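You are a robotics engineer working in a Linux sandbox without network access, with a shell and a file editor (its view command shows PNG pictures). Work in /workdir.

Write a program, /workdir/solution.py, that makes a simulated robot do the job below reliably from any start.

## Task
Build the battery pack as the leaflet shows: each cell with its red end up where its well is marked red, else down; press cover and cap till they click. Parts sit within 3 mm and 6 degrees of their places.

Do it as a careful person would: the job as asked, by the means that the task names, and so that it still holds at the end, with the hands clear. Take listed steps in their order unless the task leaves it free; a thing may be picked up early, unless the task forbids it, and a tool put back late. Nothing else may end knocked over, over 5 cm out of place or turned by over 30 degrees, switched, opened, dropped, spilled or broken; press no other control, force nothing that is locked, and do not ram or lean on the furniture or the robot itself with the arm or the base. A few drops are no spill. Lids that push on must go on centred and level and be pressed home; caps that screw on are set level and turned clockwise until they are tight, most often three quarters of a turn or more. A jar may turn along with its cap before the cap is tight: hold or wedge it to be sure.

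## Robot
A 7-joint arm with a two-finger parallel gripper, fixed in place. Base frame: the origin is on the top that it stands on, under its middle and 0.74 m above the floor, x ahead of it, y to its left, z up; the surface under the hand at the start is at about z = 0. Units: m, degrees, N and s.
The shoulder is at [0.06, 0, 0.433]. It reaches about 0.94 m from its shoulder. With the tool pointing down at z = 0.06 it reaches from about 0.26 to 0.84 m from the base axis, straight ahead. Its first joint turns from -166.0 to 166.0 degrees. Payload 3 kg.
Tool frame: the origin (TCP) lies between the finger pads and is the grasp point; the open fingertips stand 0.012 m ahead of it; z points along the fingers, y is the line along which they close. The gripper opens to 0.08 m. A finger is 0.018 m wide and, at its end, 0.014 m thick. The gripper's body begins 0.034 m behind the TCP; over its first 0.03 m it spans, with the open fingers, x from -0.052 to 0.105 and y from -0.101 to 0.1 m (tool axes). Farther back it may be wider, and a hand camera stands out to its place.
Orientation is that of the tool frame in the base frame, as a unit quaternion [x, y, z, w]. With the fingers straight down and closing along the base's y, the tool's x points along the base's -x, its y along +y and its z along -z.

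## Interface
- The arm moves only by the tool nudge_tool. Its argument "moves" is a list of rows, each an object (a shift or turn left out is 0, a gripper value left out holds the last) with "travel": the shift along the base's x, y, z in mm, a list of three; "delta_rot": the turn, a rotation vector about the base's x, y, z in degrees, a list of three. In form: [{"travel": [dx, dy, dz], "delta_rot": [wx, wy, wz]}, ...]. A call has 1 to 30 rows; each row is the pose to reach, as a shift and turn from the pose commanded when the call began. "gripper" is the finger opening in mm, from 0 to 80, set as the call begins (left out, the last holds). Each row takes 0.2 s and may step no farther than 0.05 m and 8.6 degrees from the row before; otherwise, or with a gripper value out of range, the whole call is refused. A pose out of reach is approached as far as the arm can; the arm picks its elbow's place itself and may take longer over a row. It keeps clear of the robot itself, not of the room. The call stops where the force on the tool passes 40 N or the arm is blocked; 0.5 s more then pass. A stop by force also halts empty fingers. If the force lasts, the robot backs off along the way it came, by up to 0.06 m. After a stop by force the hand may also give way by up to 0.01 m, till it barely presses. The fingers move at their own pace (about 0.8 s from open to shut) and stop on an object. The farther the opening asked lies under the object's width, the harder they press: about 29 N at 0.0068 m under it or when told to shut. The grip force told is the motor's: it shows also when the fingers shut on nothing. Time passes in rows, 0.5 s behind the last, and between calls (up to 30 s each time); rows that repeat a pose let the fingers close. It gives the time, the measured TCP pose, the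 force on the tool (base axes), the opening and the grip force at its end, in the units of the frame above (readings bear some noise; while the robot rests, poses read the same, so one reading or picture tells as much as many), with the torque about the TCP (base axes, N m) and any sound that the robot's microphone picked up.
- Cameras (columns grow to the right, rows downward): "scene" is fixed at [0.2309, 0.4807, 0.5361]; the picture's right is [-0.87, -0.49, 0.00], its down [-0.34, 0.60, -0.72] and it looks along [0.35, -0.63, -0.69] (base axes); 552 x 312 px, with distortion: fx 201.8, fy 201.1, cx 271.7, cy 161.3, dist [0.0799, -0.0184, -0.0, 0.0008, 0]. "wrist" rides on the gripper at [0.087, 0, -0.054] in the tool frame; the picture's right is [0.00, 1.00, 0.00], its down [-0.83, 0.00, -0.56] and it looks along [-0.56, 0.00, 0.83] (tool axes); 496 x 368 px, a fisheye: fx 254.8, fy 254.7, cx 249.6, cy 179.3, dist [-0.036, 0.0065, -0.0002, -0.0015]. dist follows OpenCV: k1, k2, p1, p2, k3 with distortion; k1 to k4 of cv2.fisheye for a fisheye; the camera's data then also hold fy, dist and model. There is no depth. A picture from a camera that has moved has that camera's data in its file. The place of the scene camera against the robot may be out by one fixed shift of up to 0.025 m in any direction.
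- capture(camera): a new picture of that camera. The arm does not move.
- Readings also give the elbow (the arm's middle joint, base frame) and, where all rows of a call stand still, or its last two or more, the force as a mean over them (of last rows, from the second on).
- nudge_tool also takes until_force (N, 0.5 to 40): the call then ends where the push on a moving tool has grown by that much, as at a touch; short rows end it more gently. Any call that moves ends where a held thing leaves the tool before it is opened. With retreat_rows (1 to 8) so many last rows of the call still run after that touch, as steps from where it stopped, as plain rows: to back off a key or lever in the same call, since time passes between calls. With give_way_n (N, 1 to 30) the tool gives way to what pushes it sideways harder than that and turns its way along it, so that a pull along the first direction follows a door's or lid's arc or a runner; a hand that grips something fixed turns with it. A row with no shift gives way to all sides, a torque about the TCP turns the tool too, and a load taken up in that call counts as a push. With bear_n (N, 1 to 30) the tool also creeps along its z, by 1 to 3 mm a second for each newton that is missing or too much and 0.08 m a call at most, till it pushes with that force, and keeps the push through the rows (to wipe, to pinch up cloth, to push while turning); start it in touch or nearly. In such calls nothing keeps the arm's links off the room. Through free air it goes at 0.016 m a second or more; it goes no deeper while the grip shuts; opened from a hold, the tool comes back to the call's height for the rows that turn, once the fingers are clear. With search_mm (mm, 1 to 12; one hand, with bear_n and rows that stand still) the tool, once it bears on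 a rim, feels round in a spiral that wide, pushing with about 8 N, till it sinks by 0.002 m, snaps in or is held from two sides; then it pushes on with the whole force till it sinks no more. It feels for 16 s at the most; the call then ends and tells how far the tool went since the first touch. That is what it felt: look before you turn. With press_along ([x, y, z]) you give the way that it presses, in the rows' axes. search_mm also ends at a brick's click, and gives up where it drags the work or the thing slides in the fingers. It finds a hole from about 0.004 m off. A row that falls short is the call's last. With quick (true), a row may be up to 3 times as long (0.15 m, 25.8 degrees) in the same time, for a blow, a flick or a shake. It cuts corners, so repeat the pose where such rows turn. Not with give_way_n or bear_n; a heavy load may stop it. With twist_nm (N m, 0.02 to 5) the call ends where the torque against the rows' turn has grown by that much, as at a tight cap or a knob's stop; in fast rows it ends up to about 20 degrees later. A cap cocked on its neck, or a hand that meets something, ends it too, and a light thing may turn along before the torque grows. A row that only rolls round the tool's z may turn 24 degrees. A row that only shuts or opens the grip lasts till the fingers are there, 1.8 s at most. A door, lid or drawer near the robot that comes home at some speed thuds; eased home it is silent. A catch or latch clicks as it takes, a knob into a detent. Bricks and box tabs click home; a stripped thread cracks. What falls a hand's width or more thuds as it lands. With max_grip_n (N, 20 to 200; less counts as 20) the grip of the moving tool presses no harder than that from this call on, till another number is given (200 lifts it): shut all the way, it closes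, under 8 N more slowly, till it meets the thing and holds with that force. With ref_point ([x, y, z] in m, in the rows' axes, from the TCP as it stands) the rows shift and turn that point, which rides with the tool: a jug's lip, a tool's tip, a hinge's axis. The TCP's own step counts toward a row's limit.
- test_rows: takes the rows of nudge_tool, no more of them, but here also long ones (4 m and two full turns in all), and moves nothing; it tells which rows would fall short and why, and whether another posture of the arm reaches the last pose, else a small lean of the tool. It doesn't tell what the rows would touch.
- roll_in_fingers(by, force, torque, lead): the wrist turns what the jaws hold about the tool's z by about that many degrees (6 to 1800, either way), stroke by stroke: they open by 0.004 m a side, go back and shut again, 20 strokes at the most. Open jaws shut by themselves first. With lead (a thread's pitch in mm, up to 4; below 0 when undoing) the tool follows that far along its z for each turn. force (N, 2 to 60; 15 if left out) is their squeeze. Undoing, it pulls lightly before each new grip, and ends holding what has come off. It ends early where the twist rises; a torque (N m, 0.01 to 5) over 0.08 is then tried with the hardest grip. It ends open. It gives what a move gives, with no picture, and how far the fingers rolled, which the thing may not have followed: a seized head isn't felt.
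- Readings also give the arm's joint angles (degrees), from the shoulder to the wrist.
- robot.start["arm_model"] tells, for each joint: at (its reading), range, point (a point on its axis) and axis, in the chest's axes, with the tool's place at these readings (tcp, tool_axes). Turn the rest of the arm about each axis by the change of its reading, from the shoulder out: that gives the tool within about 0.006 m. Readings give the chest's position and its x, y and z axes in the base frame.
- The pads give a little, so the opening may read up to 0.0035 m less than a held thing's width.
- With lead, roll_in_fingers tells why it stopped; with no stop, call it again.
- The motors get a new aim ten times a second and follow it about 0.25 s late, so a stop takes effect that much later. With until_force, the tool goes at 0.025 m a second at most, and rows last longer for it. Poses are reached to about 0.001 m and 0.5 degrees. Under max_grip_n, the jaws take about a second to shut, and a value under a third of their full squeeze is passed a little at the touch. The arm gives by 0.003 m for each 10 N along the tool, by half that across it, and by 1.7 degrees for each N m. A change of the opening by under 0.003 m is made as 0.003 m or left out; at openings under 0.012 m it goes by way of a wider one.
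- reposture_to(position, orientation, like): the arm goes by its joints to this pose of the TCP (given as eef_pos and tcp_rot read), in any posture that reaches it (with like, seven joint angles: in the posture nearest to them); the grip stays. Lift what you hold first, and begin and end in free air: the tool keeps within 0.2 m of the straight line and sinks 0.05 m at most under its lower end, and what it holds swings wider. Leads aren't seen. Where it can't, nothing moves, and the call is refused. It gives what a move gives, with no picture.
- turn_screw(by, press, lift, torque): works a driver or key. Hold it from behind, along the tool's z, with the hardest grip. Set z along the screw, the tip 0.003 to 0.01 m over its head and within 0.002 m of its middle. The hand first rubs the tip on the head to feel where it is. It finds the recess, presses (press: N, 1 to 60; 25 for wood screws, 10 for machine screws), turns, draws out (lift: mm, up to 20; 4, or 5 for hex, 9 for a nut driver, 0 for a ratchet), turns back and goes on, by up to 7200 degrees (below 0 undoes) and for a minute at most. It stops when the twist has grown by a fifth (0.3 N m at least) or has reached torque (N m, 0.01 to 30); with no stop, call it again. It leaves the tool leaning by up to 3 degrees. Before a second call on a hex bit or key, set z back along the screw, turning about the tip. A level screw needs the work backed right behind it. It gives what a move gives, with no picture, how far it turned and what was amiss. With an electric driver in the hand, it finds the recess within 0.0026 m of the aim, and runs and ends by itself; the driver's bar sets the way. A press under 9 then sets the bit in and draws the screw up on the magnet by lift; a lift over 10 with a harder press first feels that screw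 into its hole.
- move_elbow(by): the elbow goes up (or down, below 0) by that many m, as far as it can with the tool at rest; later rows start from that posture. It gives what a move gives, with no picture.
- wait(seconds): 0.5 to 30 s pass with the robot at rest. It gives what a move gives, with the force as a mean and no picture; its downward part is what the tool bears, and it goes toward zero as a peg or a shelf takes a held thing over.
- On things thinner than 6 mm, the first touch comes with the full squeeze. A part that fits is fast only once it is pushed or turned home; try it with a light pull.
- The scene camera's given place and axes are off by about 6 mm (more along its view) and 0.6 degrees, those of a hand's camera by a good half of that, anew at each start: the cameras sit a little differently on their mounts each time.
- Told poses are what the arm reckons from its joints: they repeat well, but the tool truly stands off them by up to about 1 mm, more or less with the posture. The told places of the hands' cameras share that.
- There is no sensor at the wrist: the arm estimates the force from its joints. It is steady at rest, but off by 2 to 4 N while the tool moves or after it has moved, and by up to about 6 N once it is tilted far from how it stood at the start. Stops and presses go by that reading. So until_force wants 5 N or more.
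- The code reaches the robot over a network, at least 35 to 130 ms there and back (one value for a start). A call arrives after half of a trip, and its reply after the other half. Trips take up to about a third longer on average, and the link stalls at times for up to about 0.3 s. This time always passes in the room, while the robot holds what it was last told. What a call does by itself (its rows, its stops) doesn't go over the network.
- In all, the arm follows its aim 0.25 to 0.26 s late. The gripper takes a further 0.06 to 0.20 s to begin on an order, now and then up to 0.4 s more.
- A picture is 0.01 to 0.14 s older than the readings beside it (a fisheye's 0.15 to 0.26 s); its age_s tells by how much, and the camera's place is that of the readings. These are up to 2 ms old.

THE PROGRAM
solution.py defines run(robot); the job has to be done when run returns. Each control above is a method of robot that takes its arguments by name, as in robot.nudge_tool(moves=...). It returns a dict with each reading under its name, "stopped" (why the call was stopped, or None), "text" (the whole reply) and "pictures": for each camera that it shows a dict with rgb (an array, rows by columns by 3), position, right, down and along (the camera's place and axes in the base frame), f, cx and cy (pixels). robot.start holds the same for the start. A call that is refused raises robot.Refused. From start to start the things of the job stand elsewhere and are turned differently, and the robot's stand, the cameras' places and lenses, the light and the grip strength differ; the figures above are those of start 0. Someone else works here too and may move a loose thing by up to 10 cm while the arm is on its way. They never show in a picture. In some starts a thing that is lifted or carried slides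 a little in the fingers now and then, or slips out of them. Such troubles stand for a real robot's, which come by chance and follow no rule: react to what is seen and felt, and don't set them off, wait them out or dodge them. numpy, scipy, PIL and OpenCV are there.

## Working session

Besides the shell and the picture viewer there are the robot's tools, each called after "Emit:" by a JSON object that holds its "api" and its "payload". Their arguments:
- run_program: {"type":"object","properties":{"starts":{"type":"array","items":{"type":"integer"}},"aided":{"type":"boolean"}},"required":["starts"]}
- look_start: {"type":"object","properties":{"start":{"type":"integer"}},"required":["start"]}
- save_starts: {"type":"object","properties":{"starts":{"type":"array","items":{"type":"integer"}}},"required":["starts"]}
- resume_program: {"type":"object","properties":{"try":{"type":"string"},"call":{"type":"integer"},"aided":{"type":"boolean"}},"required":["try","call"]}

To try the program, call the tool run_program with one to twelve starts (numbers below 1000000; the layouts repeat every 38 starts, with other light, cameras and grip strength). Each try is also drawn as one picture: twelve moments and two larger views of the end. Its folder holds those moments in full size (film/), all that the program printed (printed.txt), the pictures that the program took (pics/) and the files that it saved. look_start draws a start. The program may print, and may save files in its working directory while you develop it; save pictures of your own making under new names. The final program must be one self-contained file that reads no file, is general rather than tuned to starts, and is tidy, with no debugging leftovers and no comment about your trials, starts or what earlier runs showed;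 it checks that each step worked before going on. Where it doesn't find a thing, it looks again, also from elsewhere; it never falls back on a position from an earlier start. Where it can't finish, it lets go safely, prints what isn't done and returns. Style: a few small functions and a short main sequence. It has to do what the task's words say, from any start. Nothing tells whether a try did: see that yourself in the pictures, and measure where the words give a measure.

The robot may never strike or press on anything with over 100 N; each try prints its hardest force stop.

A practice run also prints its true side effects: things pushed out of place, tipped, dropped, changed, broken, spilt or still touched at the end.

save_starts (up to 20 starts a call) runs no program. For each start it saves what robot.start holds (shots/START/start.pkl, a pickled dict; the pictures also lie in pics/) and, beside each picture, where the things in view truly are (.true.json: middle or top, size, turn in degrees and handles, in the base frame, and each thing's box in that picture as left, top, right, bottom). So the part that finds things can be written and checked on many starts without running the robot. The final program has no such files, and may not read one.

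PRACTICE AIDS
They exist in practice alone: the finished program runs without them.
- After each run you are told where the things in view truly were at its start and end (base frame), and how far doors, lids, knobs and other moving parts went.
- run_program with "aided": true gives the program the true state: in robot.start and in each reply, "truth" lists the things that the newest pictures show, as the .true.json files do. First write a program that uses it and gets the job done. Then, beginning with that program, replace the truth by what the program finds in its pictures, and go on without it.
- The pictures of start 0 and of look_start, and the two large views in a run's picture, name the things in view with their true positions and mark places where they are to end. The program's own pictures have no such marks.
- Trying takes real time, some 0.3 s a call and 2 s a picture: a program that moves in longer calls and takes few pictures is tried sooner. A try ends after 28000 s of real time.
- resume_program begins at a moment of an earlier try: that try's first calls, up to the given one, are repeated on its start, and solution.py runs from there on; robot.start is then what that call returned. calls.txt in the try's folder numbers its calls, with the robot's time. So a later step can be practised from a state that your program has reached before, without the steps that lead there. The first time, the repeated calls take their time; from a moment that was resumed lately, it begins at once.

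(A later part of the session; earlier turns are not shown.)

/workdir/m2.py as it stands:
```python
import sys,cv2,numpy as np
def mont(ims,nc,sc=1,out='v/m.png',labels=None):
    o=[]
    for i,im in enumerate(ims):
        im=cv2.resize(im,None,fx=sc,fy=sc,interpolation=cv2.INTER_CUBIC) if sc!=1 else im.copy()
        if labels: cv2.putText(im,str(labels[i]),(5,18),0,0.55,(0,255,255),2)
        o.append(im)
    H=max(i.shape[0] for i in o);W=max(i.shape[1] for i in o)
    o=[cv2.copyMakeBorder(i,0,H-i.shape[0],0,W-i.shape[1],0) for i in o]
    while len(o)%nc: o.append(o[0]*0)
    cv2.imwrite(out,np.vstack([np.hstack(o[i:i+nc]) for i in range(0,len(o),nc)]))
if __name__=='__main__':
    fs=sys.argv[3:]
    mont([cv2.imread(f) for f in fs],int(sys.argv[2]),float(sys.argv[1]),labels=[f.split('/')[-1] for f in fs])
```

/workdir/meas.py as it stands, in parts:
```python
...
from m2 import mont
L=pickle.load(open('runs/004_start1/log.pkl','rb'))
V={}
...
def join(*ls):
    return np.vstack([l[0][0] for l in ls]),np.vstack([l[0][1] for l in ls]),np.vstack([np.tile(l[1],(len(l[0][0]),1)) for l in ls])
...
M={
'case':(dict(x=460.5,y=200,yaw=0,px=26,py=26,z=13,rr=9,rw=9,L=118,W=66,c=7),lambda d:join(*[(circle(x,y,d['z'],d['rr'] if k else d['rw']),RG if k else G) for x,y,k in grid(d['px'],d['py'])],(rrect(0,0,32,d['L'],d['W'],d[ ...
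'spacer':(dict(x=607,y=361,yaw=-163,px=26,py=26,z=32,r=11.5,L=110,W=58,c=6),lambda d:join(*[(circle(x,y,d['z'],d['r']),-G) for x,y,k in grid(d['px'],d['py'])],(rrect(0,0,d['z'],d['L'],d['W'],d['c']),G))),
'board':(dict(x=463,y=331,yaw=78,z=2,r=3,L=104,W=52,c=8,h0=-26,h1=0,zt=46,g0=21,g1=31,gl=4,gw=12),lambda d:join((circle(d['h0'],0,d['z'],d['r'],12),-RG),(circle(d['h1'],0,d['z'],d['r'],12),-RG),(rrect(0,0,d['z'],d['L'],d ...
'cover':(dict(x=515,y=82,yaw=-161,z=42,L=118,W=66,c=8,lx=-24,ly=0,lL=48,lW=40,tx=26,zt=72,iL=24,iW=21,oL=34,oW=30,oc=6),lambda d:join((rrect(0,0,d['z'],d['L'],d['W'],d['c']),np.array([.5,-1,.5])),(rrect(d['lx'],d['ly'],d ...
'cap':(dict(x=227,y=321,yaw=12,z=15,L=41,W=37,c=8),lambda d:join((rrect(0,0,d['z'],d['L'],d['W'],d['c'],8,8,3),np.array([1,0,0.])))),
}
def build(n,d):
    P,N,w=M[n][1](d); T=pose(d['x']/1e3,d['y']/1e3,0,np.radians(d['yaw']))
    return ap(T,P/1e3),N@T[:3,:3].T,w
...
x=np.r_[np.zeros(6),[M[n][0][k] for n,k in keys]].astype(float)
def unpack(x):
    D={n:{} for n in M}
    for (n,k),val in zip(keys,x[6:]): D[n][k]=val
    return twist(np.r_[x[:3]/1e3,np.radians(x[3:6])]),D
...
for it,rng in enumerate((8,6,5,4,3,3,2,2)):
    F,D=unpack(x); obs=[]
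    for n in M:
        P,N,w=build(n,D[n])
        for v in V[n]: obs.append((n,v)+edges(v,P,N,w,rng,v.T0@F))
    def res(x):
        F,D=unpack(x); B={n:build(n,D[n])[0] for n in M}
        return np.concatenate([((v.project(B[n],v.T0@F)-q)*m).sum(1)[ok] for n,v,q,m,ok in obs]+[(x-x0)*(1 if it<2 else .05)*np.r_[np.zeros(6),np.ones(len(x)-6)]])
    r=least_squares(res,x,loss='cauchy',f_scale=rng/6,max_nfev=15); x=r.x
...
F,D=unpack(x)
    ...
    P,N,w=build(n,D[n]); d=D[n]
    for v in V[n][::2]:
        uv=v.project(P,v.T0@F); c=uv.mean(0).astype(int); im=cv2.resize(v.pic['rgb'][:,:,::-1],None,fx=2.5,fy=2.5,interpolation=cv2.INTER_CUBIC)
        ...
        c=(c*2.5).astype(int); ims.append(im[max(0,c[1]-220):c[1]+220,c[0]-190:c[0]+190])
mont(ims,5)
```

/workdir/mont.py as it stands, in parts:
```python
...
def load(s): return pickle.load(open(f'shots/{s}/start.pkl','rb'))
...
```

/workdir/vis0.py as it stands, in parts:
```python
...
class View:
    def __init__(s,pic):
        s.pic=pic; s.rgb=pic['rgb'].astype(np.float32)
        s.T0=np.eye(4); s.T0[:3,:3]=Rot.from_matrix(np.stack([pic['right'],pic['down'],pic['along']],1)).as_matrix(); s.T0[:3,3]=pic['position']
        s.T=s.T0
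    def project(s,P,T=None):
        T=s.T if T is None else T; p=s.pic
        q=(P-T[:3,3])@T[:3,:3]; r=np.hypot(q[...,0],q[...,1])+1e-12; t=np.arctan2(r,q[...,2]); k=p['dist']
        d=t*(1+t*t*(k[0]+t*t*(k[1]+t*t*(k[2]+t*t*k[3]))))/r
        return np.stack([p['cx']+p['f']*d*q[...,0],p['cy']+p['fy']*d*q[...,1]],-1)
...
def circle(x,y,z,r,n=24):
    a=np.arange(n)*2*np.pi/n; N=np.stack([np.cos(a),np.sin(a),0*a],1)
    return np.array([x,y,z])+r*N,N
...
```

Emit:
{"api": "run_program", "payload": {"starts": [1], "aided": true}}

```text
start 1: the program ran to its end; ended at 120 s after 113 calls; force stops 0; side effects: none; picture: runs/005_start1/film.png
truly, at the start (base frame, m): cell spacer middle [0.607, 0.361, 0.026], turned -163.0 degrees; battery cell middle [0.343, -0.006, 0.022], turned 38.0 degrees; battery cell middle [0.274, 0.198, 0.027], turned -171.0 degrees; battery cell middle [0.317, 0.372, 0.022], turned -133.0 degrees; battery cell middle [0.336, 0.154, 0.027], turned -171.0 degrees; battery cell middle [0.591, 0.203, 0.027], turned -164.0 degrees; battery cell middle [0.741, 0.108, 0.022], turned 110.0 degrees; battery cell middle [0.577, 0.254, 0.027], turned -164.0 degrees; battery cell middle [0.685, 0.104, 0.022], turned 133.0 degrees; link board middle [0.463, 0.331, 0.023], turned 78.0 degrees; battery cover middle [0.515, 0.082, 0.036], turned -161.0 degrees; terminal cap middle [0.227, 0.321, 0.008], turned 12.0 degrees; cell stand middle [0.305, 0.176, 0.009], turned 9.0 degrees; battery pack leaflet middle [0.46, 0.524, 0.133], turned 0.0 degrees; battery case middle [0.463, 0.2, 0.021], turned 0.0 degrees
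truly, at the end (base frame, m): cell spacer middle [0.607, 0.361, 0.026], turned -163.0 degrees; battery cell middle [0.343, -0.006, 0.022], turned 38.0 degrees; battery cell middle [0.274, 0.198, 0.027], turned -171.0 degrees; battery cell middle [0.317, 0.372, 0.022], turned -133.0 degrees; battery cell middle [0.336, 0.154, 0.027], turned -171.0 degrees; battery cell middle [0.591, 0.203, 0.027], turned -164.0 degrees; battery cell middle [0.741, 0.108, 0.022], turned 110.0 degrees; battery cell middle [0.577, 0.254, 0.027], turned -164.0 degrees; battery cell middle [0.685, 0.104, 0.022], turned 133.0 degrees; link board middle [0.463, 0.331, 0.023], turned 78.0 degrees; battery cover middle [0.515, 0.082, 0.036], turned -161.0 degrees; terminal cap middle [0.227, 0.321, 0.008], turned 12.0 degrees; cell stand middle [0.305, 0.176, 0.009], turned 9.0 degrees; battery case middle [0.463, 0.2, 0.021], turned 0.0 degrees; battery pack leaflet middle [0.46, 0.524, 0.133], turned 0.0 degrees; cell stand middle [0.61, 0.236, 0.009], turned 16.0 degrees
277, 0.746, 0.07] {'stopped': None, 'text': 'every row is in reach', 'every row is in reach': '', 'pictures': {}}
TEST [0.9, 0.2, 0.07] {'stopped': None, 'text': 'would fall short: row 1 (row 1: the arm is stretched; short by 0.08 m and 0.0 degrees; no clear posture reaches the last pose from here)', 'would fall short': 'row 1 (row 1: the arm is stretched; short by 0.08 m and 0.0 degrees; no clear posture reaches the last pose from here)', 'pictures': {}}
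[0.4002, 0.1998, 0.1494] [-0.175, 0.985, 0.0, -0.002]
wait [0.4001, 0.2, 0.1493] [-0.174, 0.985, -0.001, -0.001] 3.4 [-0.5, -0.3, -1.0]
wait [0.4001, 0.2, 0.1493] [-0.174, 0.985, -0.001, -0.001] 4.5 [-0.6, -0.2, -0.7]
wait [0.4001, 0.2, 0.1493] [-0.174, 0.985, -0.001, -0.001] 5.6 [-0.5, -0.4, -0.9]
[0, 0, 0] [0.4001, 0.2, 0.1493] [-0.174, 0.985, -0.001, -0.001] 6.4 [-0.5, -0.2, -0.8]
[0.2, 0, 0] [0.4001, 0.2, 0.1493] [-0.174, 0.985, -0.001, -0.001] 7.2 [-0.5, -0.3, -0.8]
[0.2, 0, 0] [0.4001, 0.2, 0.1493] [-0.174, 0.985, -0.001, -0.001] 8.0 [-0.6, -0.4, -0.8]
[0.2, 0, 0] [0.4001, 0.2, 0.1493] [-0.174, 0.985, -0.001, -0.001] 8.8 [-0.4, -0.2, -0.8]
[0.2, 0, 0] [0.4007, 0.1997, 0.1491] [-0.174, 0.985, -0.001, -0.001] 9.6 [-1.5, -0.9, -1.3]
[-0.2, 0, 0] [0.4007, 0.1996, 0.1491] [-0.174, 0.985, -0.001, -0.001] 10.4 [-1.4, -0.9, -1.3]
[-0.2, 0, 0] [0.3997, 0.2003, 0.1492] [-0.174, 0.985, -0.001, -0.001] 11.2 [-0.9, -1.5, -2.0]
[-0.2, 0, 0] [0.3997, 0.2003, 0.1493] [-0.174, 0.985, -0.001, -0.001] 11.9 [-0.9, -1.4, -1.9]
[-0.5, 0, 0] [0.3997, 0.2003, 0.1492] [-0.174, 0.985, -0.001, -0.001] 12.7 [-0.9, -1.3, -2.1]
[-0.5, 0, 0] [0.399, 0.2004, 0.1493] [-0.174, 0.985, -0.001, -0.001] 13.5 [0.0, -0.7, -1.0]
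[0, 0.5, 0] [0.3991, 0.2005, 0.1493] [-0.174, 0.985, -0.001, -0.001] 14.3 [0.0, -0.7, -1.2]
[0, 0.5, 0] [0.3991, 0.2005, 0.1493] [-0.174, 0.985, -0.001, -0.001] 15.1 [-0.1, -0.9, -1.2]
[0, -0.5, 0] [0.3991, 0.2005, 0.1493] [-0.174, 0.985, -0.001, -0.001] 15.9 [0.1, -0.7, -1.2]
[0, -0.5, 0] [0.3991, 0.2005, 0.1493] [-0.174, 0.985, -0.001, -0.001] 16.8 [0.0, -0.7, -1.1]
[0, 0, 0.5] [0.3991, 0.2006, 0.1501] [-0.174, 0.985, -0.001, -0.001] 17.5 [0.1, -0.2, -1.7]
[0, 0, -0.5] [0.3991, 0.2006, 0.15] [-0.174, 0.985, -0.001, -0.001] 18.3 [0.2, -0.3, -1.8]
[0, 0, -0.5] [0.3993, 0.2005, 0.1488] [-0.174, 0.985, -0.001, -0.001] 19.1 [0.4, -0.7, -1.7]
[2, 0, 0] [0.4013, 0.2008, 0.1492] [-0.174, 0.985, -0.001, -0.001] 19.9 [-0.1, -0.5, -1.9]
[-2, 0, 0] [0.399, 0.1997, 0.149] [-0.174, 0.985, -0.001, -0.001] 20.7 [0.1, 0.2, -1.4]
```

```bash
cd /workdir; grep TEST runs/005_start1/printed.txt | cut -c1-330; sed -e 's/004_start1/005_start1/' meas.py > meas2.py; python3 - <<'E'
s=open('meas2.py').read()
s=s.replace("'cap':(dict","""'cell':(dict(x=317,y=372,yaw=0,z=43,r=11,r2=4),lambda d:join((circle(0,0,d['z'],d['r']),RG),(circle(0,0,d['z'],d['r2']),-RG))),
'white':(dict(x=274,y=198,yaw=0,z=48,r=9),lambda d:join((circle(0,0,d['z'],d['r']),np.array([.5,0,.5])))),
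'cap':(dict""")
s=s.replace("z=32,r=11.5","z=30,r=11.5").replace("z=42,L=118","z=38,L=118").replace("V[n][::2]","V[n][:3:2]").replace("mont(ims,5)","mont(ims,7,0.75)").replace("x=460.5,y=200,yaw=0,px=26,py=26,z=13","x=460.5,y=200,yaw=0,px=26,py=26,z=13")
s=s.replace("F,D=unpack(x)\nfor n in D","""F,D=unpack(x)
for n,v,q,m,ok in obs:
    P=build(n,D[n])[0]; e=((v.project(P,v.T0@F)-q)*m).sum(1)[ok]
    J=np.stack([((v.project(P+d,v.T0@F)-v.project(P,v.T0@F))*m).sum(1)[ok] for d in np.eye(3)[:2]*1e-3],1)
    print(n,least_squares(lambda d:J@d+e,[0,0],loss='cauchy',f_scale=.3).x.round(2),np.median(abs(e)).round(2),end='; ')
print()
for n in D""")
open('meas2.py','w').write(s)
E
time python3 meas2.py
```

```text
TEST [0.4, 0.2, 0.1] {'stopped': None, 'text': 'every row is in reach', 'every row is in reach': '', 'pictures': {}}
TEST [0.172, -0.089, 0.05] {'stopped': None, 'text': "would fall short: row 1 (row 1: the arm would meet the robot's body; short by 0.372 m and 0.0 degrees; no clear posture reaches the last pose from here; it does with the tool turned by [11.0, 11.0, 0.0] degrees about the base axes)", 'would fall short': "row 1 (row 1: the arm
TEST [0.172, -0.089, 0.05] {'stopped': None, 'text': "would fall short: row 1 (row 1: the arm would meet the robot's body; short by 0.371 m and 111.0 degrees; no clear posture reaches the last pose from here; it does with the tool turned by [15.0, 26.0, 0.0] degrees about the base axes)", 'would fall short': "row 1 (row 1: the a
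TEST [0.216, 0.044, 0.05] {'stopped': None, 'text': "would fall short: row 1 (row 1: the arm would meet the robot's body; short by 0.208 m and 0.0 degrees; no clear posture reaches the last pose from here)", 'would fall short': "row 1 (row 1: the arm would meet the robot's body; short by 0.208 m and 0.0 degrees; no clear posture
TEST [0.277, 0.746, 0.07] {'stopped': None, 'text': 'every row is in reach', 'every row is in reach': '', 'pictures': {}}
TEST [0.9, 0.2, 0.07] {'stopped': None, 'text': 'would fall short: row 1 (row 1: the arm is stretched; short by 0.08 m and 0.0 degrees; no clear posture reaches the last pose from here)', 'would fall short': 'row 1 (row 1: the arm is stretched; short by 0.08 m and 0.0 degrees; no clear posture reaches the last pose from here)', 
0.22585485326683571 [-0.44 -0.6  -4.78 -0.14  0.05 -0.29]
0.1686671561333114 [-0.45 -0.81 -4.57 -0.15  0.05 -0.29]
0.16172540915599767 [-0.43 -0.98 -4.43 -0.16  0.04 -0.27]
0.15953209087199013 [-0.42 -0.97 -4.44 -0.16  0.04 -0.27]
0.15338594040899212 [-0.41 -0.99 -4.44 -0.16  0.03 -0.26]
0.1533125000087492 [-0.41 -0.98 -4.45 -0.16  0.03 -0.25]
0.14735748940418994 [-0.41 -1.   -4.49 -0.16  0.02 -0.23]
0.1490702187658204 [-0.41 -1.   -4.48 -0.16  0.02 -0.23]
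case [ 0.03 -0.25] 0.3; case [-0.01  0.05] 0.1; case [ 0.15 -0.03] 0.15; case [-0.1  0.1] 0.17; case [-0.05 -0.01] 0.11; case [ 0.05 -0.14] 0.11; case [-0.03 -0.02] 0.09; case [0.05 0.26] 0.28; spacer [0.04 0.03] 0.11; spacer [0.14 0.13] 0.18; spacer [-0.07 -0.07] 0.14; board [ 0.04 -0.  ] 0.19; board [-0.18 -0.2 ] 0.21; board [0.05 0.07] 0.16; cover [-0.05 -0.03] 0.2; cover [0.01 0.04] 0.18; cover [0.01 0.01] 0.16; cell [0.   0.04] 0.39; cell [ 0.02 -0.02] 0.16; cell [-0.01  0.  ] 0.16; white [0.18 0.2 ] 0.22; white [-0.06 -0.17] 0.22; white [-0.07 -0.08] 0.25; cap [-0.01 -0.03] 0.08; cap [0.03 0.31] 0.16; cap [-0.   -0.04] 0.1; 
case {'x': 460.67, 'y': 199.1, 'yaw': -0.12, 'px': 26.02, 'py': 26.0, 'z': 14.82, 'rr': 8.99, 'rw': 9.05, 'L': 118.22, 'W': 65.97, 'c': 8.53}
spacer {'x': 607.67, 'y': 360.25, 'yaw': -162.98, 'px': 25.96, 'py': 25.93, 'z': 31.06, 'r': 11.68, 'L': 109.47, 'W': 57.45, 'c': 7.37}
board {'x': 463.52, 'y': 330.42, 'yaw': 77.62, 'z': 3.12, 'r': 2.64, 'L': 104.57, 'W': 52.58, 'c': 8.73, 'h0': -26.07, 'h1': -0.09, 'zt': 47.22, 'g0': 20.73, 'g1': 30.76, 'gl': 4.33, 'gw': 12.22}
cover {'x': 515.61, 'y': 81.21, 'yaw': -161.07, 'z': 39.5, 'L': 118.11, 'W': 66.16, 'c': 8.86, 'lx': -25.26, 'ly': -0.02, 'lL': 50.48, 'lW': 40.37, 'tx': 25.96, 'zt': 72.34, 'iL': 25.74, 'iW': 21.67, 'oL': 33.76, 'oW': 29.43, 'oc': 5.68}
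cell {'x': 317.15, 'y': 371.54, 'yaw': 0.01, 'z': 43.76, 'r': 11.03, 'r2': 4.2}
white {'x': 274.46, 'y': 198.02, 'yaw': 0.01, 'z': 49.11, 'r': 9.61}
cap {'x': 227.72, 'y': 321.14, 'yaw': 11.54, 'z': 15.23, 'L': 41.14, 'W': 37.02, 'c': 8.17}
real	0m17.315s
user	0m23.376s
sys	0m0.300s
```

View /workdir/v/m.png

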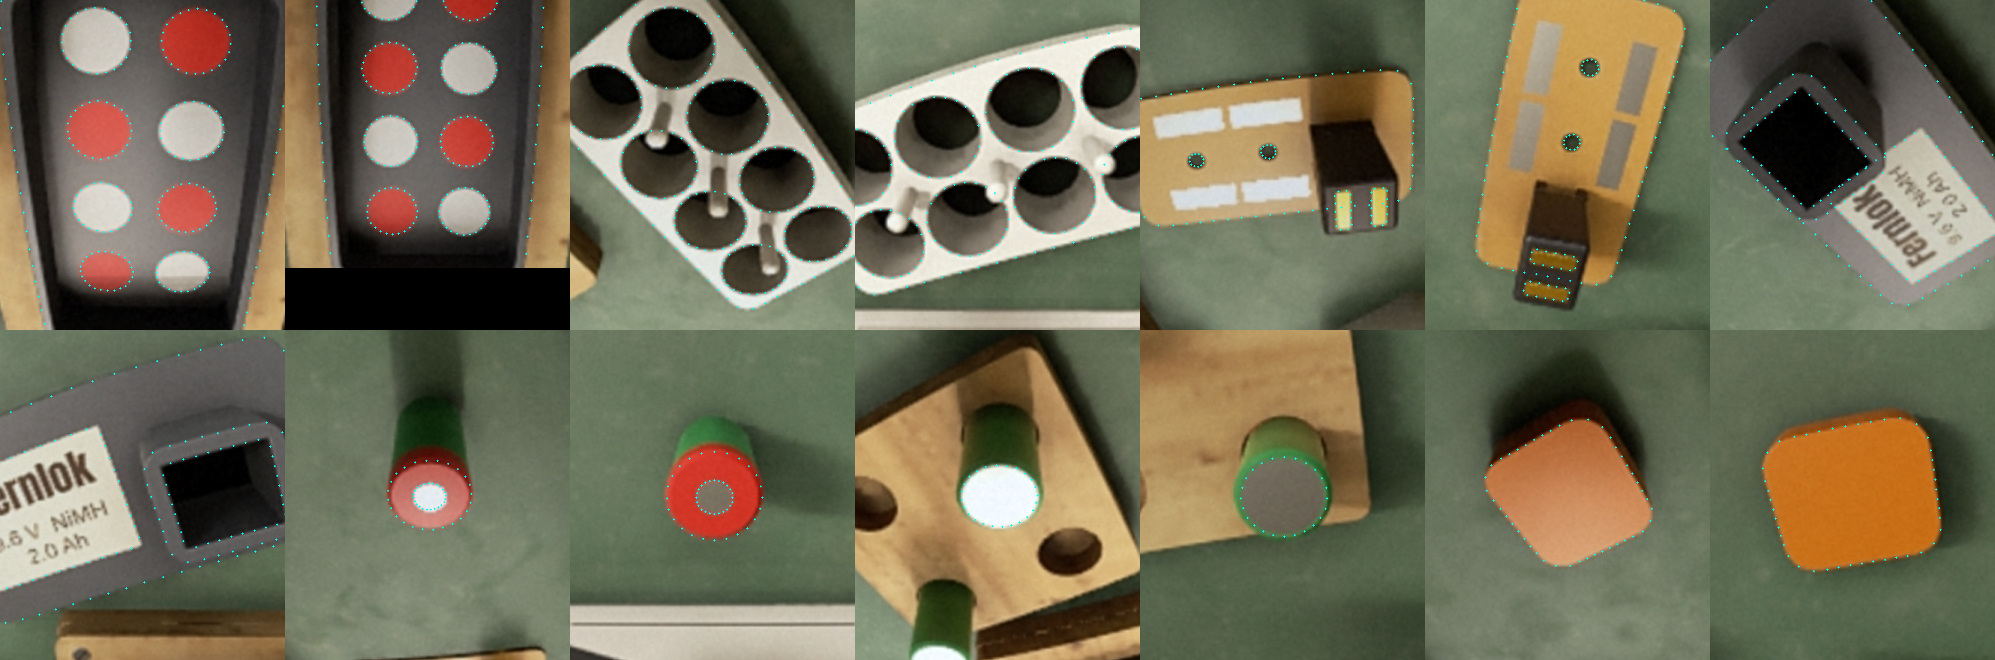

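```bash
cd /workdir; mkdir -p src; cat > src/geom.py <<'E'
import cv2
import numpy as np
from scipy.ndimage import gaussian_filter1d
from scipy.spatial.transform import Rotation

MM = 0.001
DEG = np.pi / 180
inv = np.linalg.inv
norm = np.linalg.norm


def pose(x=0.0, y=0.0, z=0.0, yaw=0.0, pitch=0.0, roll=0.0):
    T = np.eye(4)
    T[:3, :3] = Rotation.from_euler("ZYX", [yaw, pitch, roll]).as_matrix()
    T[:3, 3] = x, y, z
    return T


def numbers(T):
    return np.r_[T[:3, 3], Rotation.from_matrix(T[:3, :3]).as_euler("ZYX")]


def apply(T, points):
    return points @ T[:3, :3].T + T[:3, 3]


def wrap(angle):
    return (angle + np.pi) % (2 * np.pi) - np.pi


def raised(T, height):
    return pose(z=height) @ T


def box(x, y, z, T=np.eye(4)):
    """A solid from its spans in mm: (pose of its middle, half sizes)."""
    spans = np.array([x, y, z]) * MM
    return T @ pose(*spans.mean(1)), abs(np.diff(spans)[:, 0]) / 2


def moved(T, solids):
    return [(T @ middle, half) for middle, half in solids]


def hidden(points, eye, solids):
    out = np.zeros(len(points), bool)
    for middle, half in solids:
        a, b = apply(inv(middle), eye), apply(inv(middle), points)
        t = (np.array([-half, half])[:, None] - a) / (b - a + 1e-12)
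        enter, leave = t.min(0).max(1), t.max(0).min(1)
        out |= (enter < leave) & (enter < 0.985) & (leave > 0)
    return out


def loop(x, y, z, length, width, radius, tint, step=3.0):
    a = (np.arange(65) + 0.5) * np.pi / 32
    ring = np.c_[np.cos(a), np.sin(a)]
    line = np.sign(ring) * [length / 2 - radius, width / 2 - radius] + radius * ring
    arc = np.r_[0, np.cumsum(norm(np.diff(line, axis=0), axis=1))]
    at = np.linspace(0, arc[-1], max(10, int(arc[-1] / step)), endpoint=False)
    xy, out = (np.c_[np.interp(at, arc, v[:, 0]), np.interp(at, arc, v[:, 1]), 0 * at] for v in (line, ring))
    return np.stack([(xy + [x, y, z]) * MM, out, np.cross([0, 0, 1], out), 0 * out + tint], 1)


def disc(x, y, z, radius, tint, step=3.0):
    return loop(x, y, z, 2 * radius, 2 * radius, radius, tint, step)


class View:
    def __init__(self, picture, mount, hand):
        self.lens = picture
        self.rgb = picture["rgb"].astype(np.float32)
        axes = np.stack([picture["right"], picture["down"], picture["along"]], 1)
        self.told = pose(*picture["position"])
        self.told[:3, :3] = Rotation.from_matrix(axes).as_matrix()
        self.camera = self.told @ mount
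        self.hand = hand

    def pixels(self, q):
        r = np.hypot(q[..., 0], q[..., 1]) + 1e-12
        angle = np.arctan2(r, q[..., 2])
        scale = angle * np.polyval([*self.lens["dist"][3::-1], 1], angle ** 2) / r
        return q[..., :2] * scale[..., None] * [self.lens["f"], self.lens["fy"]] + [self.lens["cx"], self.lens["cy"]]

    def project(self, points):
        return self.pixels(apply(inv(self.camera), points))

    def sample(self, uv):
        return cv2.remap(self.rgb, uv.astype(np.float32), None, cv2.INTER_CUBIC)

    def inside(self, uv):
        h, w = self.rgb.shape[:2]
        return (uv[..., 1] > 4) & (uv[..., 1] < 0.86 * h) & (norm(uv - [w / 2, h / 2], axis=-1) < 0.48 * w)

    def edges(self, model, T, span, solids):
        """T: model in the camera's frame."""
        point, out, along, tint = model.transpose(1, 0, 2)
        uv = self.pixels(apply(T, point))
        across = (self.pixels(apply(T, point + 1e-4 * along)) - uv) @ [[0, -1], [1, 0]]
        across *= np.sign(((self.pixels(apply(T, point + 1e-4 * out)) - uv) * across).sum(1, keepdims=True))
        across /= norm(across, axis=1, keepdims=True) + 1e-12
        steps = np.arange(-span - 2, span + 2.01, 0.25)
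        profile = (self.sample(uv[:, None] + steps[:, None] * across[:, None]) * tint[:, None]).sum(-1)
        fall = -4 * gaussian_filter1d(profile, 2.5, axis=1, order=1)[:, 7:-7]
        best = fall[:, 1:-1].argmax(1) + 1
        a, b, c = (fall[np.arange(len(uv)), best + k] for k in (-1, 0, 1))
        shift = steps[best + 7] + 0.125 * np.clip((a - c) / (a - 2 * b + c - 1e-9), -1, 1)
        seen = self.inside(uv) & ~hidden(apply(self.told @ inv(self.told) @ self.camera @ T, point), self.camera[:3, 3], solids + self.hand)
        found = seen & (b > 2) & (b >= a) & (b >= c)
        return uv + shift[:, None] * across, across, shift, seen, found


def solve(model, views, place, prior, spans, solids):
    """place(x, view) gives the model's pose in the camera's frame."""
    prior = np.asarray(prior, float) + 1e-9
    x = np.zeros(len(prior))
    for span in spans:
        errors, slopes, seen_count = [], [], 0
        for view in views:
            T = place(x, view)
            goal, across, shift, seen, found = view.edges(model, T, span, solids(view.camera @ T))
            def error(x):
                return ((view.pixels(apply(place(x, view), model[found, 0])) - goal[found]) * across[found]).sum(1)
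            errors.append(error(x))
            slopes.append(np.stack([(error(x + 1e-5 * e) - errors[-1]) / 1e-5 for e in np.eye(len(x))], 1))
            seen_count += seen.sum()
        e, J, dx = np.concatenate(errors), np.concatenate(slopes), np.zeros(len(x))
        for scale in np.geomspace(span / 2, max(0.35, span / 8), 8):
            w = 1 / (1 + ((e + J @ dx) / scale) ** 2) ** 2
            dx = -np.linalg.solve(J.T * w @ J + np.diag(prior ** -2), J.T * w @ e + x / prior ** 2)
        x = x + dx
    return x, (abs(e + J @ dx) < 0.8).sum() / max(seen_count, len(model) * 0.3)


def fit(model, T, views, prior, spans=(8, 5, 3, 2, 2), own=(), others=()):
    x, score = solve(model, views, lambda x, view: inv(view.camera) @ T @ pose(*x), prior, spans,
                     lambda T: moved(T, own) + list(others))
    return T @ pose(*x), score

BRIGHT, DARK = np.full(3, 1 / 3), np.full(3, -1 / 3)
RED, NOT_GREEN, WARM = np.array([1, -1, 0]), np.array([0.7, -1, 0.5]), np.array([1, 0, -1])
WELLS = [(x, y) for x in (-39, -13, 13, 39) for y in (-13, 13)]
CASE = np.concatenate([disc(x, y, 14, 9, np.array([1,-.3,0])) for x, y in WELLS] + [loop(0, 0, 32, 118, 66, 8.5, -WARM)])
SPACER = np.concatenate([disc(x, y, 30, 11.65, DARK,4) for x, y in WELLS] + [loop(0, 0, 30, 109.6, 57.6, 7.4, BRIGHT)])
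BOARD = np.concatenate([loop(0, 0, 2.4, 104.3, 52.3, 8.6, RED), disc(-26, 0, 2.4, 2.7, -RED), disc(0, 0, 2.4, 2.7, -RED)]+[loop(x,0,46.3,4.2,12.2,.5,WARM,2) for x in (21,31)])
COVER = np.concatenate([loop(0, 0, 38.7, 118, 66, 8.6, NOT_GREEN), loop(-25.2,0,38.7,50.3,40.3,.5,BRIGHT), loop(26,0,71.7,25.8,21.8,.5,DARK), loop(26,0,71.7,33.8,29.6,5.7,BRIGHT)])
CAP = loop(0,0,14.8,41,37,8.1,np.array([1,0,0]),2)
REDCELL = np.concatenate([disc(0,0,43,11,RED,2),disc(0,0,43,4.2,-RED,2)])
WHITECELL = disc(0,0,43,9.6,NOT_GREEN,2)
E
cat > src/proto.py <<'E'
import pickle
DOWN = np.diag([-1.0, 1, -1, 1])
def fingers(opening):
    h=opening/MM/2
    return [box((-10,10),(s*(h-.5),s*(h+16)),(-40,12.5)) for s in (-1,1)]
class Arm:
    def __init__(s,robot):
        s.robot=robot; s.state=robot.start; s.aim=s.pose; s.mount=np.eye(4); s.log=[]; s.truth=robot.start.get('truth')
    @property
    def pose(s):
        T=pose(*s.state['eef_pos']); T[:3,:3]=Rotation.from_quat(s.state['tcp_rot']).as_matrix(); return T
    def wrist(s,goal):
        a,b=numbers(s.pose@DOWN),numbers(goal@DOWN)
        az=wrap(np.arctan2(b[1],b[0]-.06)-np.arctan2(a[1],a[0]-.06))
        q=s.state['joint angles'][6]*DEG+45*DEG
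        new=wrap(q+az-(b[3]-a[3]))
        return new, q+az-new
    def rows(s,goal):
        a,b=numbers(s.aim@DOWN),numbers(goal@DOWN)
        d=b-a; turn=s.wrist(goal)[1]; d[3]=turn+wrap(d[3]-turn)
        n=int(max(norm(d[:3])/.045,norm(d[3:])/(8*DEG)))+1
        return [pose(*(a+d*k/n))@DOWN for k in range(1,n+1)]
    def rel(s,path):
        return [dict(travel=((T-s.aim)[:3,3]/MM).tolist(),delta_rot=Rotation.from_matrix((T@inv(s.aim))[:3,:3]).as_rotvec(degrees=True).tolist()) for T in path]
    def move(s,goal,rest=0,**o):
        path=s.rows(goal)+[goal]*rest
        for i in range(0,len(path),20):
            s.state=s.robot.nudge_tool(moves=s.rel(path[i:i+20]),**o); s.aim=path[i:i+20][-1]
            extra={k:v for k,v in s.state.items() if k not in ('stopped','text','time','eef_pos','tcp_rot','wrist_force','wrist_torque','gripper_width','finger_force','joint angles','elbow','chest position','chest axes','truth','pictures',"joints allow a turn about the tool's z of")}
            extra={k:v for k,v in extra.items() if 'mean' not in k}
            if s.state['stopped'] or extra or o: print('   mv',s.state['time'],o,'err',((s.pose-s.aim)[:3,3]/MM).round(1),s.state['stopped'],extra,s.state['wrist_force'],s.state['gripper_width'],s.state['finger_force'])
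            if s.state['stopped'] or 'bear_n' in o: s.aim=s.pose; return not s.state['stopped']
        return True
    def reach(s,goal):
        return 'would fall short' not in s.robot.test_rows(moves=s.rel(s.rows(goal)[:22]))
    def grip(s,mm): s.move(s.aim,rest=1,gripper=mm)
    def look(s,tag=''):
        r=s.robot.capture(camera='wrist'); s.truth=r.get('truth')
        s.log.append((tag,r['pictures']['wrist'],s.pose,s.state['gripper_width'],s.mount,s.truth,s.state['time']))
        return View(r['pictures']['wrist'],s.mount,moved(s.pose,fingers(s.state['gripper_width'])))
    def travel(s,goal,z=.15):
        z=max(z,goal[2,3])
        if s.aim[2,3]<z-.001: s.move(raised(s.aim,z-s.aim[2,3]))
        if z>goal[2,3]+.001: s.move(raised(goal,z-goal[2,3]))
        s.move(goal,rest=2)
def fmt(T): n=numbers(T); return np.r_[n[:3]/MM,n[3:]/DEG].round(1).tolist()
FLAT=[.02,.02,0,.2,0,0]
def run(robot):
    arm=Arm(robot)
    try: job(arm)
    finally: pickle.dump(arm.log,open('log.pkl','wb'))
def job(arm):
    tr=arm.truth; 
    th=[t for c in tr.values() for t in (c['things'] if isinstance(c,dict) else c)] if isinstance(tr,dict) else tr
    th=list({(t['name'],tuple(t['centre'])):t for t in th}.values())
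    def P(t): return pose(t['centre'][0],t['centre'][1],t['foot_top_z'][0],t['yaw']*DEG)
    get=lambda n:[t for t in th if t['name']==n]
    c=get('battery case')[0]; case=raised(P(c),-.01)@pose(-.0025)
    az=np.arctan2(case[1,3],case[0,3]-.06)
    views=[]
    for yaw,z,back,tilt in ((-45,.16,.0,0),(45,.14,-.02,-20),(135,.11,.03,0),(45,.09,.03,0)):
        arm.travel(pose(case[0,3],case[1,3],z,az+yaw*DEG)@pose(back,0,0,0,-tilt*DEG)@DOWN,.1); views.append(arm.look('calib'))
    x,sc=solve(CASE,views,lambda x,v:inv(v.told@pose(*x[:6]))@case@pose(*x[6:]),[.01]*3+[.02]*3+[.02,.02,.002,.2],(12,8,5,3,2,2),lambda T:[])
    arm.mount=pose(*x[:6]); case=case@pose(*x[6:]); print('mount',fmt(arm.mount),'case',fmt(case),sc)
    for dx,dy in ((-.2,.08),(-.2,-.1),(.17,-.1),(.17,.06)):
        p=apply(case,np.array([dx,dy,.27])); a=np.arctan2(p[1],p[0]-.06)
        r=np.hypot(p[0]-.06,p[1]); r=np.clip(r,.33,.6)
        arm.travel(pose(.06+r*np.cos(a),r*np.sin(a),.27,a,20*DEG)@DOWN); arm.look('survey')
    def pick(name,model,T,grasps,width,own=(),z=0):
        def cost(G,dest): return abs(arm.wrist(T@G)[0])+(abs(arm.wrist(dest@G)[0]) if dest is not None else 0)
        G=min(grasps[0],key=lambda G:cost(G,grasps[1]))
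        arm.move(arm.aim,gripper=min(80,width+18))
        arm.travel(raised(T@G,.07)); v=arm.look(name+' far'); T,s1=fit(model,T,[v],FLAT,own=own)
        arm.move(raised(T@G,.025),rest=2); v=arm.look(name+' near'); T2,s2=fit(model,T,[v],FLAT,(4,3,2,2),own=own)
        print(name,fmt(T),round(s1,2),fmt(T2),round(s2,2))
        if name in('red','white'): T2=pose(*T2[:3,3],numbers(T)[3])
        arm.move(T2@G,until_force=10); arm.grip(0)
        H=inv(arm.pose)@T2; print(' held',fmt(DOWN@H)); H[1,3]=0
        arm.look(name+' gripped')
        return H
    def put(name,H,target,entry,depth,width,hover=.015,force=10,click=False):
        arm.travel(raised(target@inv(H),entry+hover),.17 if name in('board','cover','cap') else .14); arm.look(name+' hover')
        goal=target@inv(H)
        arm.move(raised(goal,entry+.003),rest=1); print(' err',((arm.pose-arm.aim)[:3,3]/MM).round(1),arm.state['gripper_width'])
        ok=arm.move(raised(goal,depth),until_force=force)
        left=arm.pose[2,3]-goal[2,3]; print(' left',round(left/MM,1))
        if left>entry-.003 and not click:
            arm.move(arm.aim,rest=1,bear_n=10,search_mm=3); print(' left',round((arm.pose[2,3]-goal[2,3])/MM,1))
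        if click:
            arm.move(arm.aim,rest=1,bear_n=30,search_mm=3); print(' left',round((arm.pose[2,3]-goal[2,3])/MM,1))
        arm.look(name+' down')
        arm.grip(width+7); arm.move(raised(arm.aim,.05),rest=2); return arm.look(name+' after')
    def grasps(x,z,n,dest=None): return [pose(x*MM,0,z*MM,k*2*np.pi/n)@DOWN for k in range(n)],dest
    seat=raised(case,.014)
    H=pick('spacer',SPACER,P(get('cell spacer')[0]),grasps(0,32,2),58)
    tg=min([seat,seat@pose(yaw=np.pi)],key=lambda T:abs(arm.wrist(T@inv(H))[0]))
    v=put('spacer',H,tg,.018,-.002,58)
    sp,sc=fit(SPACER,seat,[v],FLAT); print('spacer in',fmt(inv(seat)@sp),sc,fmt(inv(seat)@fit(SPACER,seat,[v],[.01,.01,.01,.1,0,0])[0]))
    cells=get('battery cell'); filled=[]
    for red in (True,False):
        ws=[w for w in WELLS if ((w[0]+39)//26+(w[1]>0))%2==red]
        for t,w in zip([t for t in cells if (t['tilt']==0)==red],ws):
            name='red' if red else 'white'
            H=pick(name,REDCELL if red else WHITECELL,P(t),grasps(0,44,12),22)
            tg=min([sp@pose(w[0]*MM,w[1]*MM,0,k*np.pi/2+np.arctan2(H[1,0],-H[0,0])*-1*0)@pose(yaw=-numbers(DOWN@H)[3]*-1) for k in range(4)],key=lambda T:abs(arm.wrist(T@inv(H))[0]))
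            v=put(name,H,tg,.030,0 if red else .013,22)
            filled.append(box((w[0]-10,w[0]+10),(w[1]-10,w[1]+10),(30,43),sp))
            sp,sc=fit(SPACER,sp,[v],FLAT,(3,2,2),others=filled); print('spacer in',fmt(inv(seat)@sp),round(sc,2))
    dest=raised(sp,.043)
    H=pick('board',BOARD,P(get('link board')[0]),grasps(26,42,2,dest),18,[box((16,36),(-9,9),(2,45))])
    put('board',H,dest,.008,-.002,18,force=8)
    dest=raised(case,.032)
    H=pick('cover',COVER,P(get('battery cover')[0]),grasps(26,68,2,dest),30,[box((10,42),(-14,14),(38,70))])
    put('cover',H,dest,.072,-.002,30,click=True)
    dest=case@pose(.026,0,.092)
    H=pick('cap',CAP,P(get('terminal cap')[0]),grasps(0,15,2),37)
    tg=min([dest,dest@pose(yaw=np.pi)],key=lambda T:abs(arm.wrist(T@inv(H))[0]))
    put('cap',H,tg,.012,-.002,37,click=True)
    arm.move(raised(arm.aim,.08),rest=2); arm.look('end')
E
cat src/geom.py src/proto.py > solution.py; python3 -c "
import pickle
L=pickle.load(open('runs/005_start1/log.pkl','rb')); t=L[0][1]['truth']; print(type(t), str(t)[:300])"
```

```text
<class 'list'> [{'name': 'cell spacer', 'centre': [0.607, 0.361, 0.026], 'size': [0.11, 0.058, 0.051], 'yaw': -163.0, 'tilt': 0, 'foot_top_z': [0.0, 0.051]}, {'name': 'battery cell', 'centre': [0.343, -0.006, 0.022], 'size': [0.022, 0.022, 0.043], 'yaw': 38.0, 'tilt': 0, 'foot_top_z': [0.0, 0.043]}, {'name': 'batt
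```

Emit:
{"api": "run_program", "payload": {"starts": [1], "aided": true}}

```text
start 1: the program ran to its end; ended at 309 s after 264 calls; force stops 0; side effects: none; picture: runs/006_start1/film.png
truly, at the start (base frame, m): cell spacer middle [0.607, 0.361, 0.026], turned -163.0 degrees; battery cell middle [0.343, -0.006, 0.022], turned 38.0 degrees; battery cell middle [0.274, 0.198, 0.027], turned -171.0 degrees; battery cell middle [0.317, 0.372, 0.022], turned -133.0 degrees; battery cell middle [0.336, 0.154, 0.027], turned -171.0 degrees; battery cell middle [0.591, 0.203, 0.027], turned -164.0 degrees; battery cell middle [0.741, 0.108, 0.022], turned 110.0 degrees; battery cell middle [0.577, 0.254, 0.027], turned -164.0 degrees; battery cell middle [0.685, 0.104, 0.022], turned 133.0 degrees; link board middle [0.463, 0.331, 0.023], turned 78.0 degrees; battery cover middle [0.515, 0.082, 0.036], turned -161.0 degrees; terminal cap middle [0.227, 0.321, 0.008], turned 12.0 degrees; cell stand middle [0.305, 0.176, 0.009], turned 9.0 degrees; battery pack leaflet middle [0.46, 0.524, 0.133], turned 0.0 degrees; battery case middle [0.463, 0.2, 0.021], turned 0.0 degrees
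truly, at the end (base frame, m): battery cover middle [0.46, 0.2, 0.068], turned -1.0 degrees; terminal cap middle [0.486, 0.2, 0.1], turned 1.0 degrees; battery case middle [0.463, 0.2, 0.021], turned 0.0 degrees; cell stand middle [0.609, 0.236, 0.009], turned 16.0 degrees; cell stand middle [0.305, 0.176, 0.009], turned 9.0 degrees; battery pack leaflet middle [0.46, 0.524, 0.133], turned 0.0 degrees; upper drill shell middle [0.853, 0.22, 0.015], turned 0.0 degrees
60.7, 0.0, 0.0] 0.6
   mv 262.5 {'until_force': 10} err [ 0.5 -0.5 -0.1] None {} [-0.8, -0.8, -0.2] 0.0485 0.1
   mv 263.9 {'gripper': 0} err [ 0.5 -0.3 -0.1] None {} [-0.9, -0.7, 0.4] 0.0296 26.7
 held [25.9, 0.2, -67.8, 179.8, 0.2, 0.2]
 err [ 0.2 -0.2 -0.7] 0.0296
   mv 275.6 {'until_force': 10} err [ 0.1  0.1 12.7] stopped in row 2: the force on the tool changed by as much as was asked; the commanded pose now lies on the row's line, as far along as the tool got {'stopped in row 2': "the force on the tool changed by as much as was asked; the commanded pose now lies on the row's line, as far along as the tool got"} [0.1, -0.3, 0.7] 0.0296 27.0
 left 10.7
   mv 280.3 {'bear_n': 30, 'search_mm': 3} err [ -0.9  -1.3 -12.4] stopped in row 2: it sank and bears again, or is held from two sides; the commanded pose is now the measured one {'the tool went since the first touch': [-0.0011, -0.0014, -0.012], 'heard': 'snap', 'stopped in row 2': 'it sank and bears again, or is held from two sides; the commanded pose is now the measured one'} [-0.4, 0.2, 1.4] 0.0296 26.8
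 left -1.7
   mv 281.6 {'gripper': 37} err [ 0.2 -0.1  0.1] None {} [0.6, 0.7, 0.2] 0.0367 0.0
   mv 284.1 {'gripper': 55} err [-0.6 -0.2  0.1] None {} [0.8, -1.4, -0.9] 0.0545 0.0
cap [227.2, 320.7, 0.0, 12.4, 0.0, 0.0] 0.79 [226.6, 320.1, 0.0, 13.9, 0.0, -0.0] 0.61
   mv 290.6 {'until_force': 10} err [ 0.5 -0.2 -0.1] None {} [-0.3, -0.5, -0.1] 0.0545 0.0
   mv 292.3 {'gripper': 0} err [ 0.6 -0.3 -0.1] None {} [-0.3, -0.7, -0.2] 0.0367 26.8
 held [0.4, -0.4, -14.9, 179.9, -0.1, -0.1]
 err [ 0.2 -0.4 -0.5] 0.0367
   mv 299.4 {'until_force': 10} err [ 0.1 -0.1 12.7] stopped in row 1: the force on the tool changed by as much as was asked; the commanded pose now lies on the row's line, as far along as the tool got {'stopped in row 1': "the force on the tool changed by as much as was asked; the commanded pose now lies on the row's line, as far along as the tool got"} [-0.3, 0.0, 1.5] 0.0367 27.0
 left 10.7
   mv 305.2 {'bear_n': 30, 'search_mm': 3} err [ -1.4   0.6 -12.1] stopped in row 2: it sank and bears again, or is held from two sides; the commanded pose is now the measured one {'the tool went since the first touch': [-0.0016, 0.0006, -0.012], 'heard': 'snap', 'stopped in row 2': 'it sank and bears again, or is held from two sides; the commanded pose is now the measured one'} [-1.6, -1.0, 2.4] 0.0367 26.6
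 left -1.4
   mv 306.4 {'gripper': 44} err [ 0.5 -0.2  0.1] None {} [0.3, 0.1, 0.6] 0.0435 0.0
```

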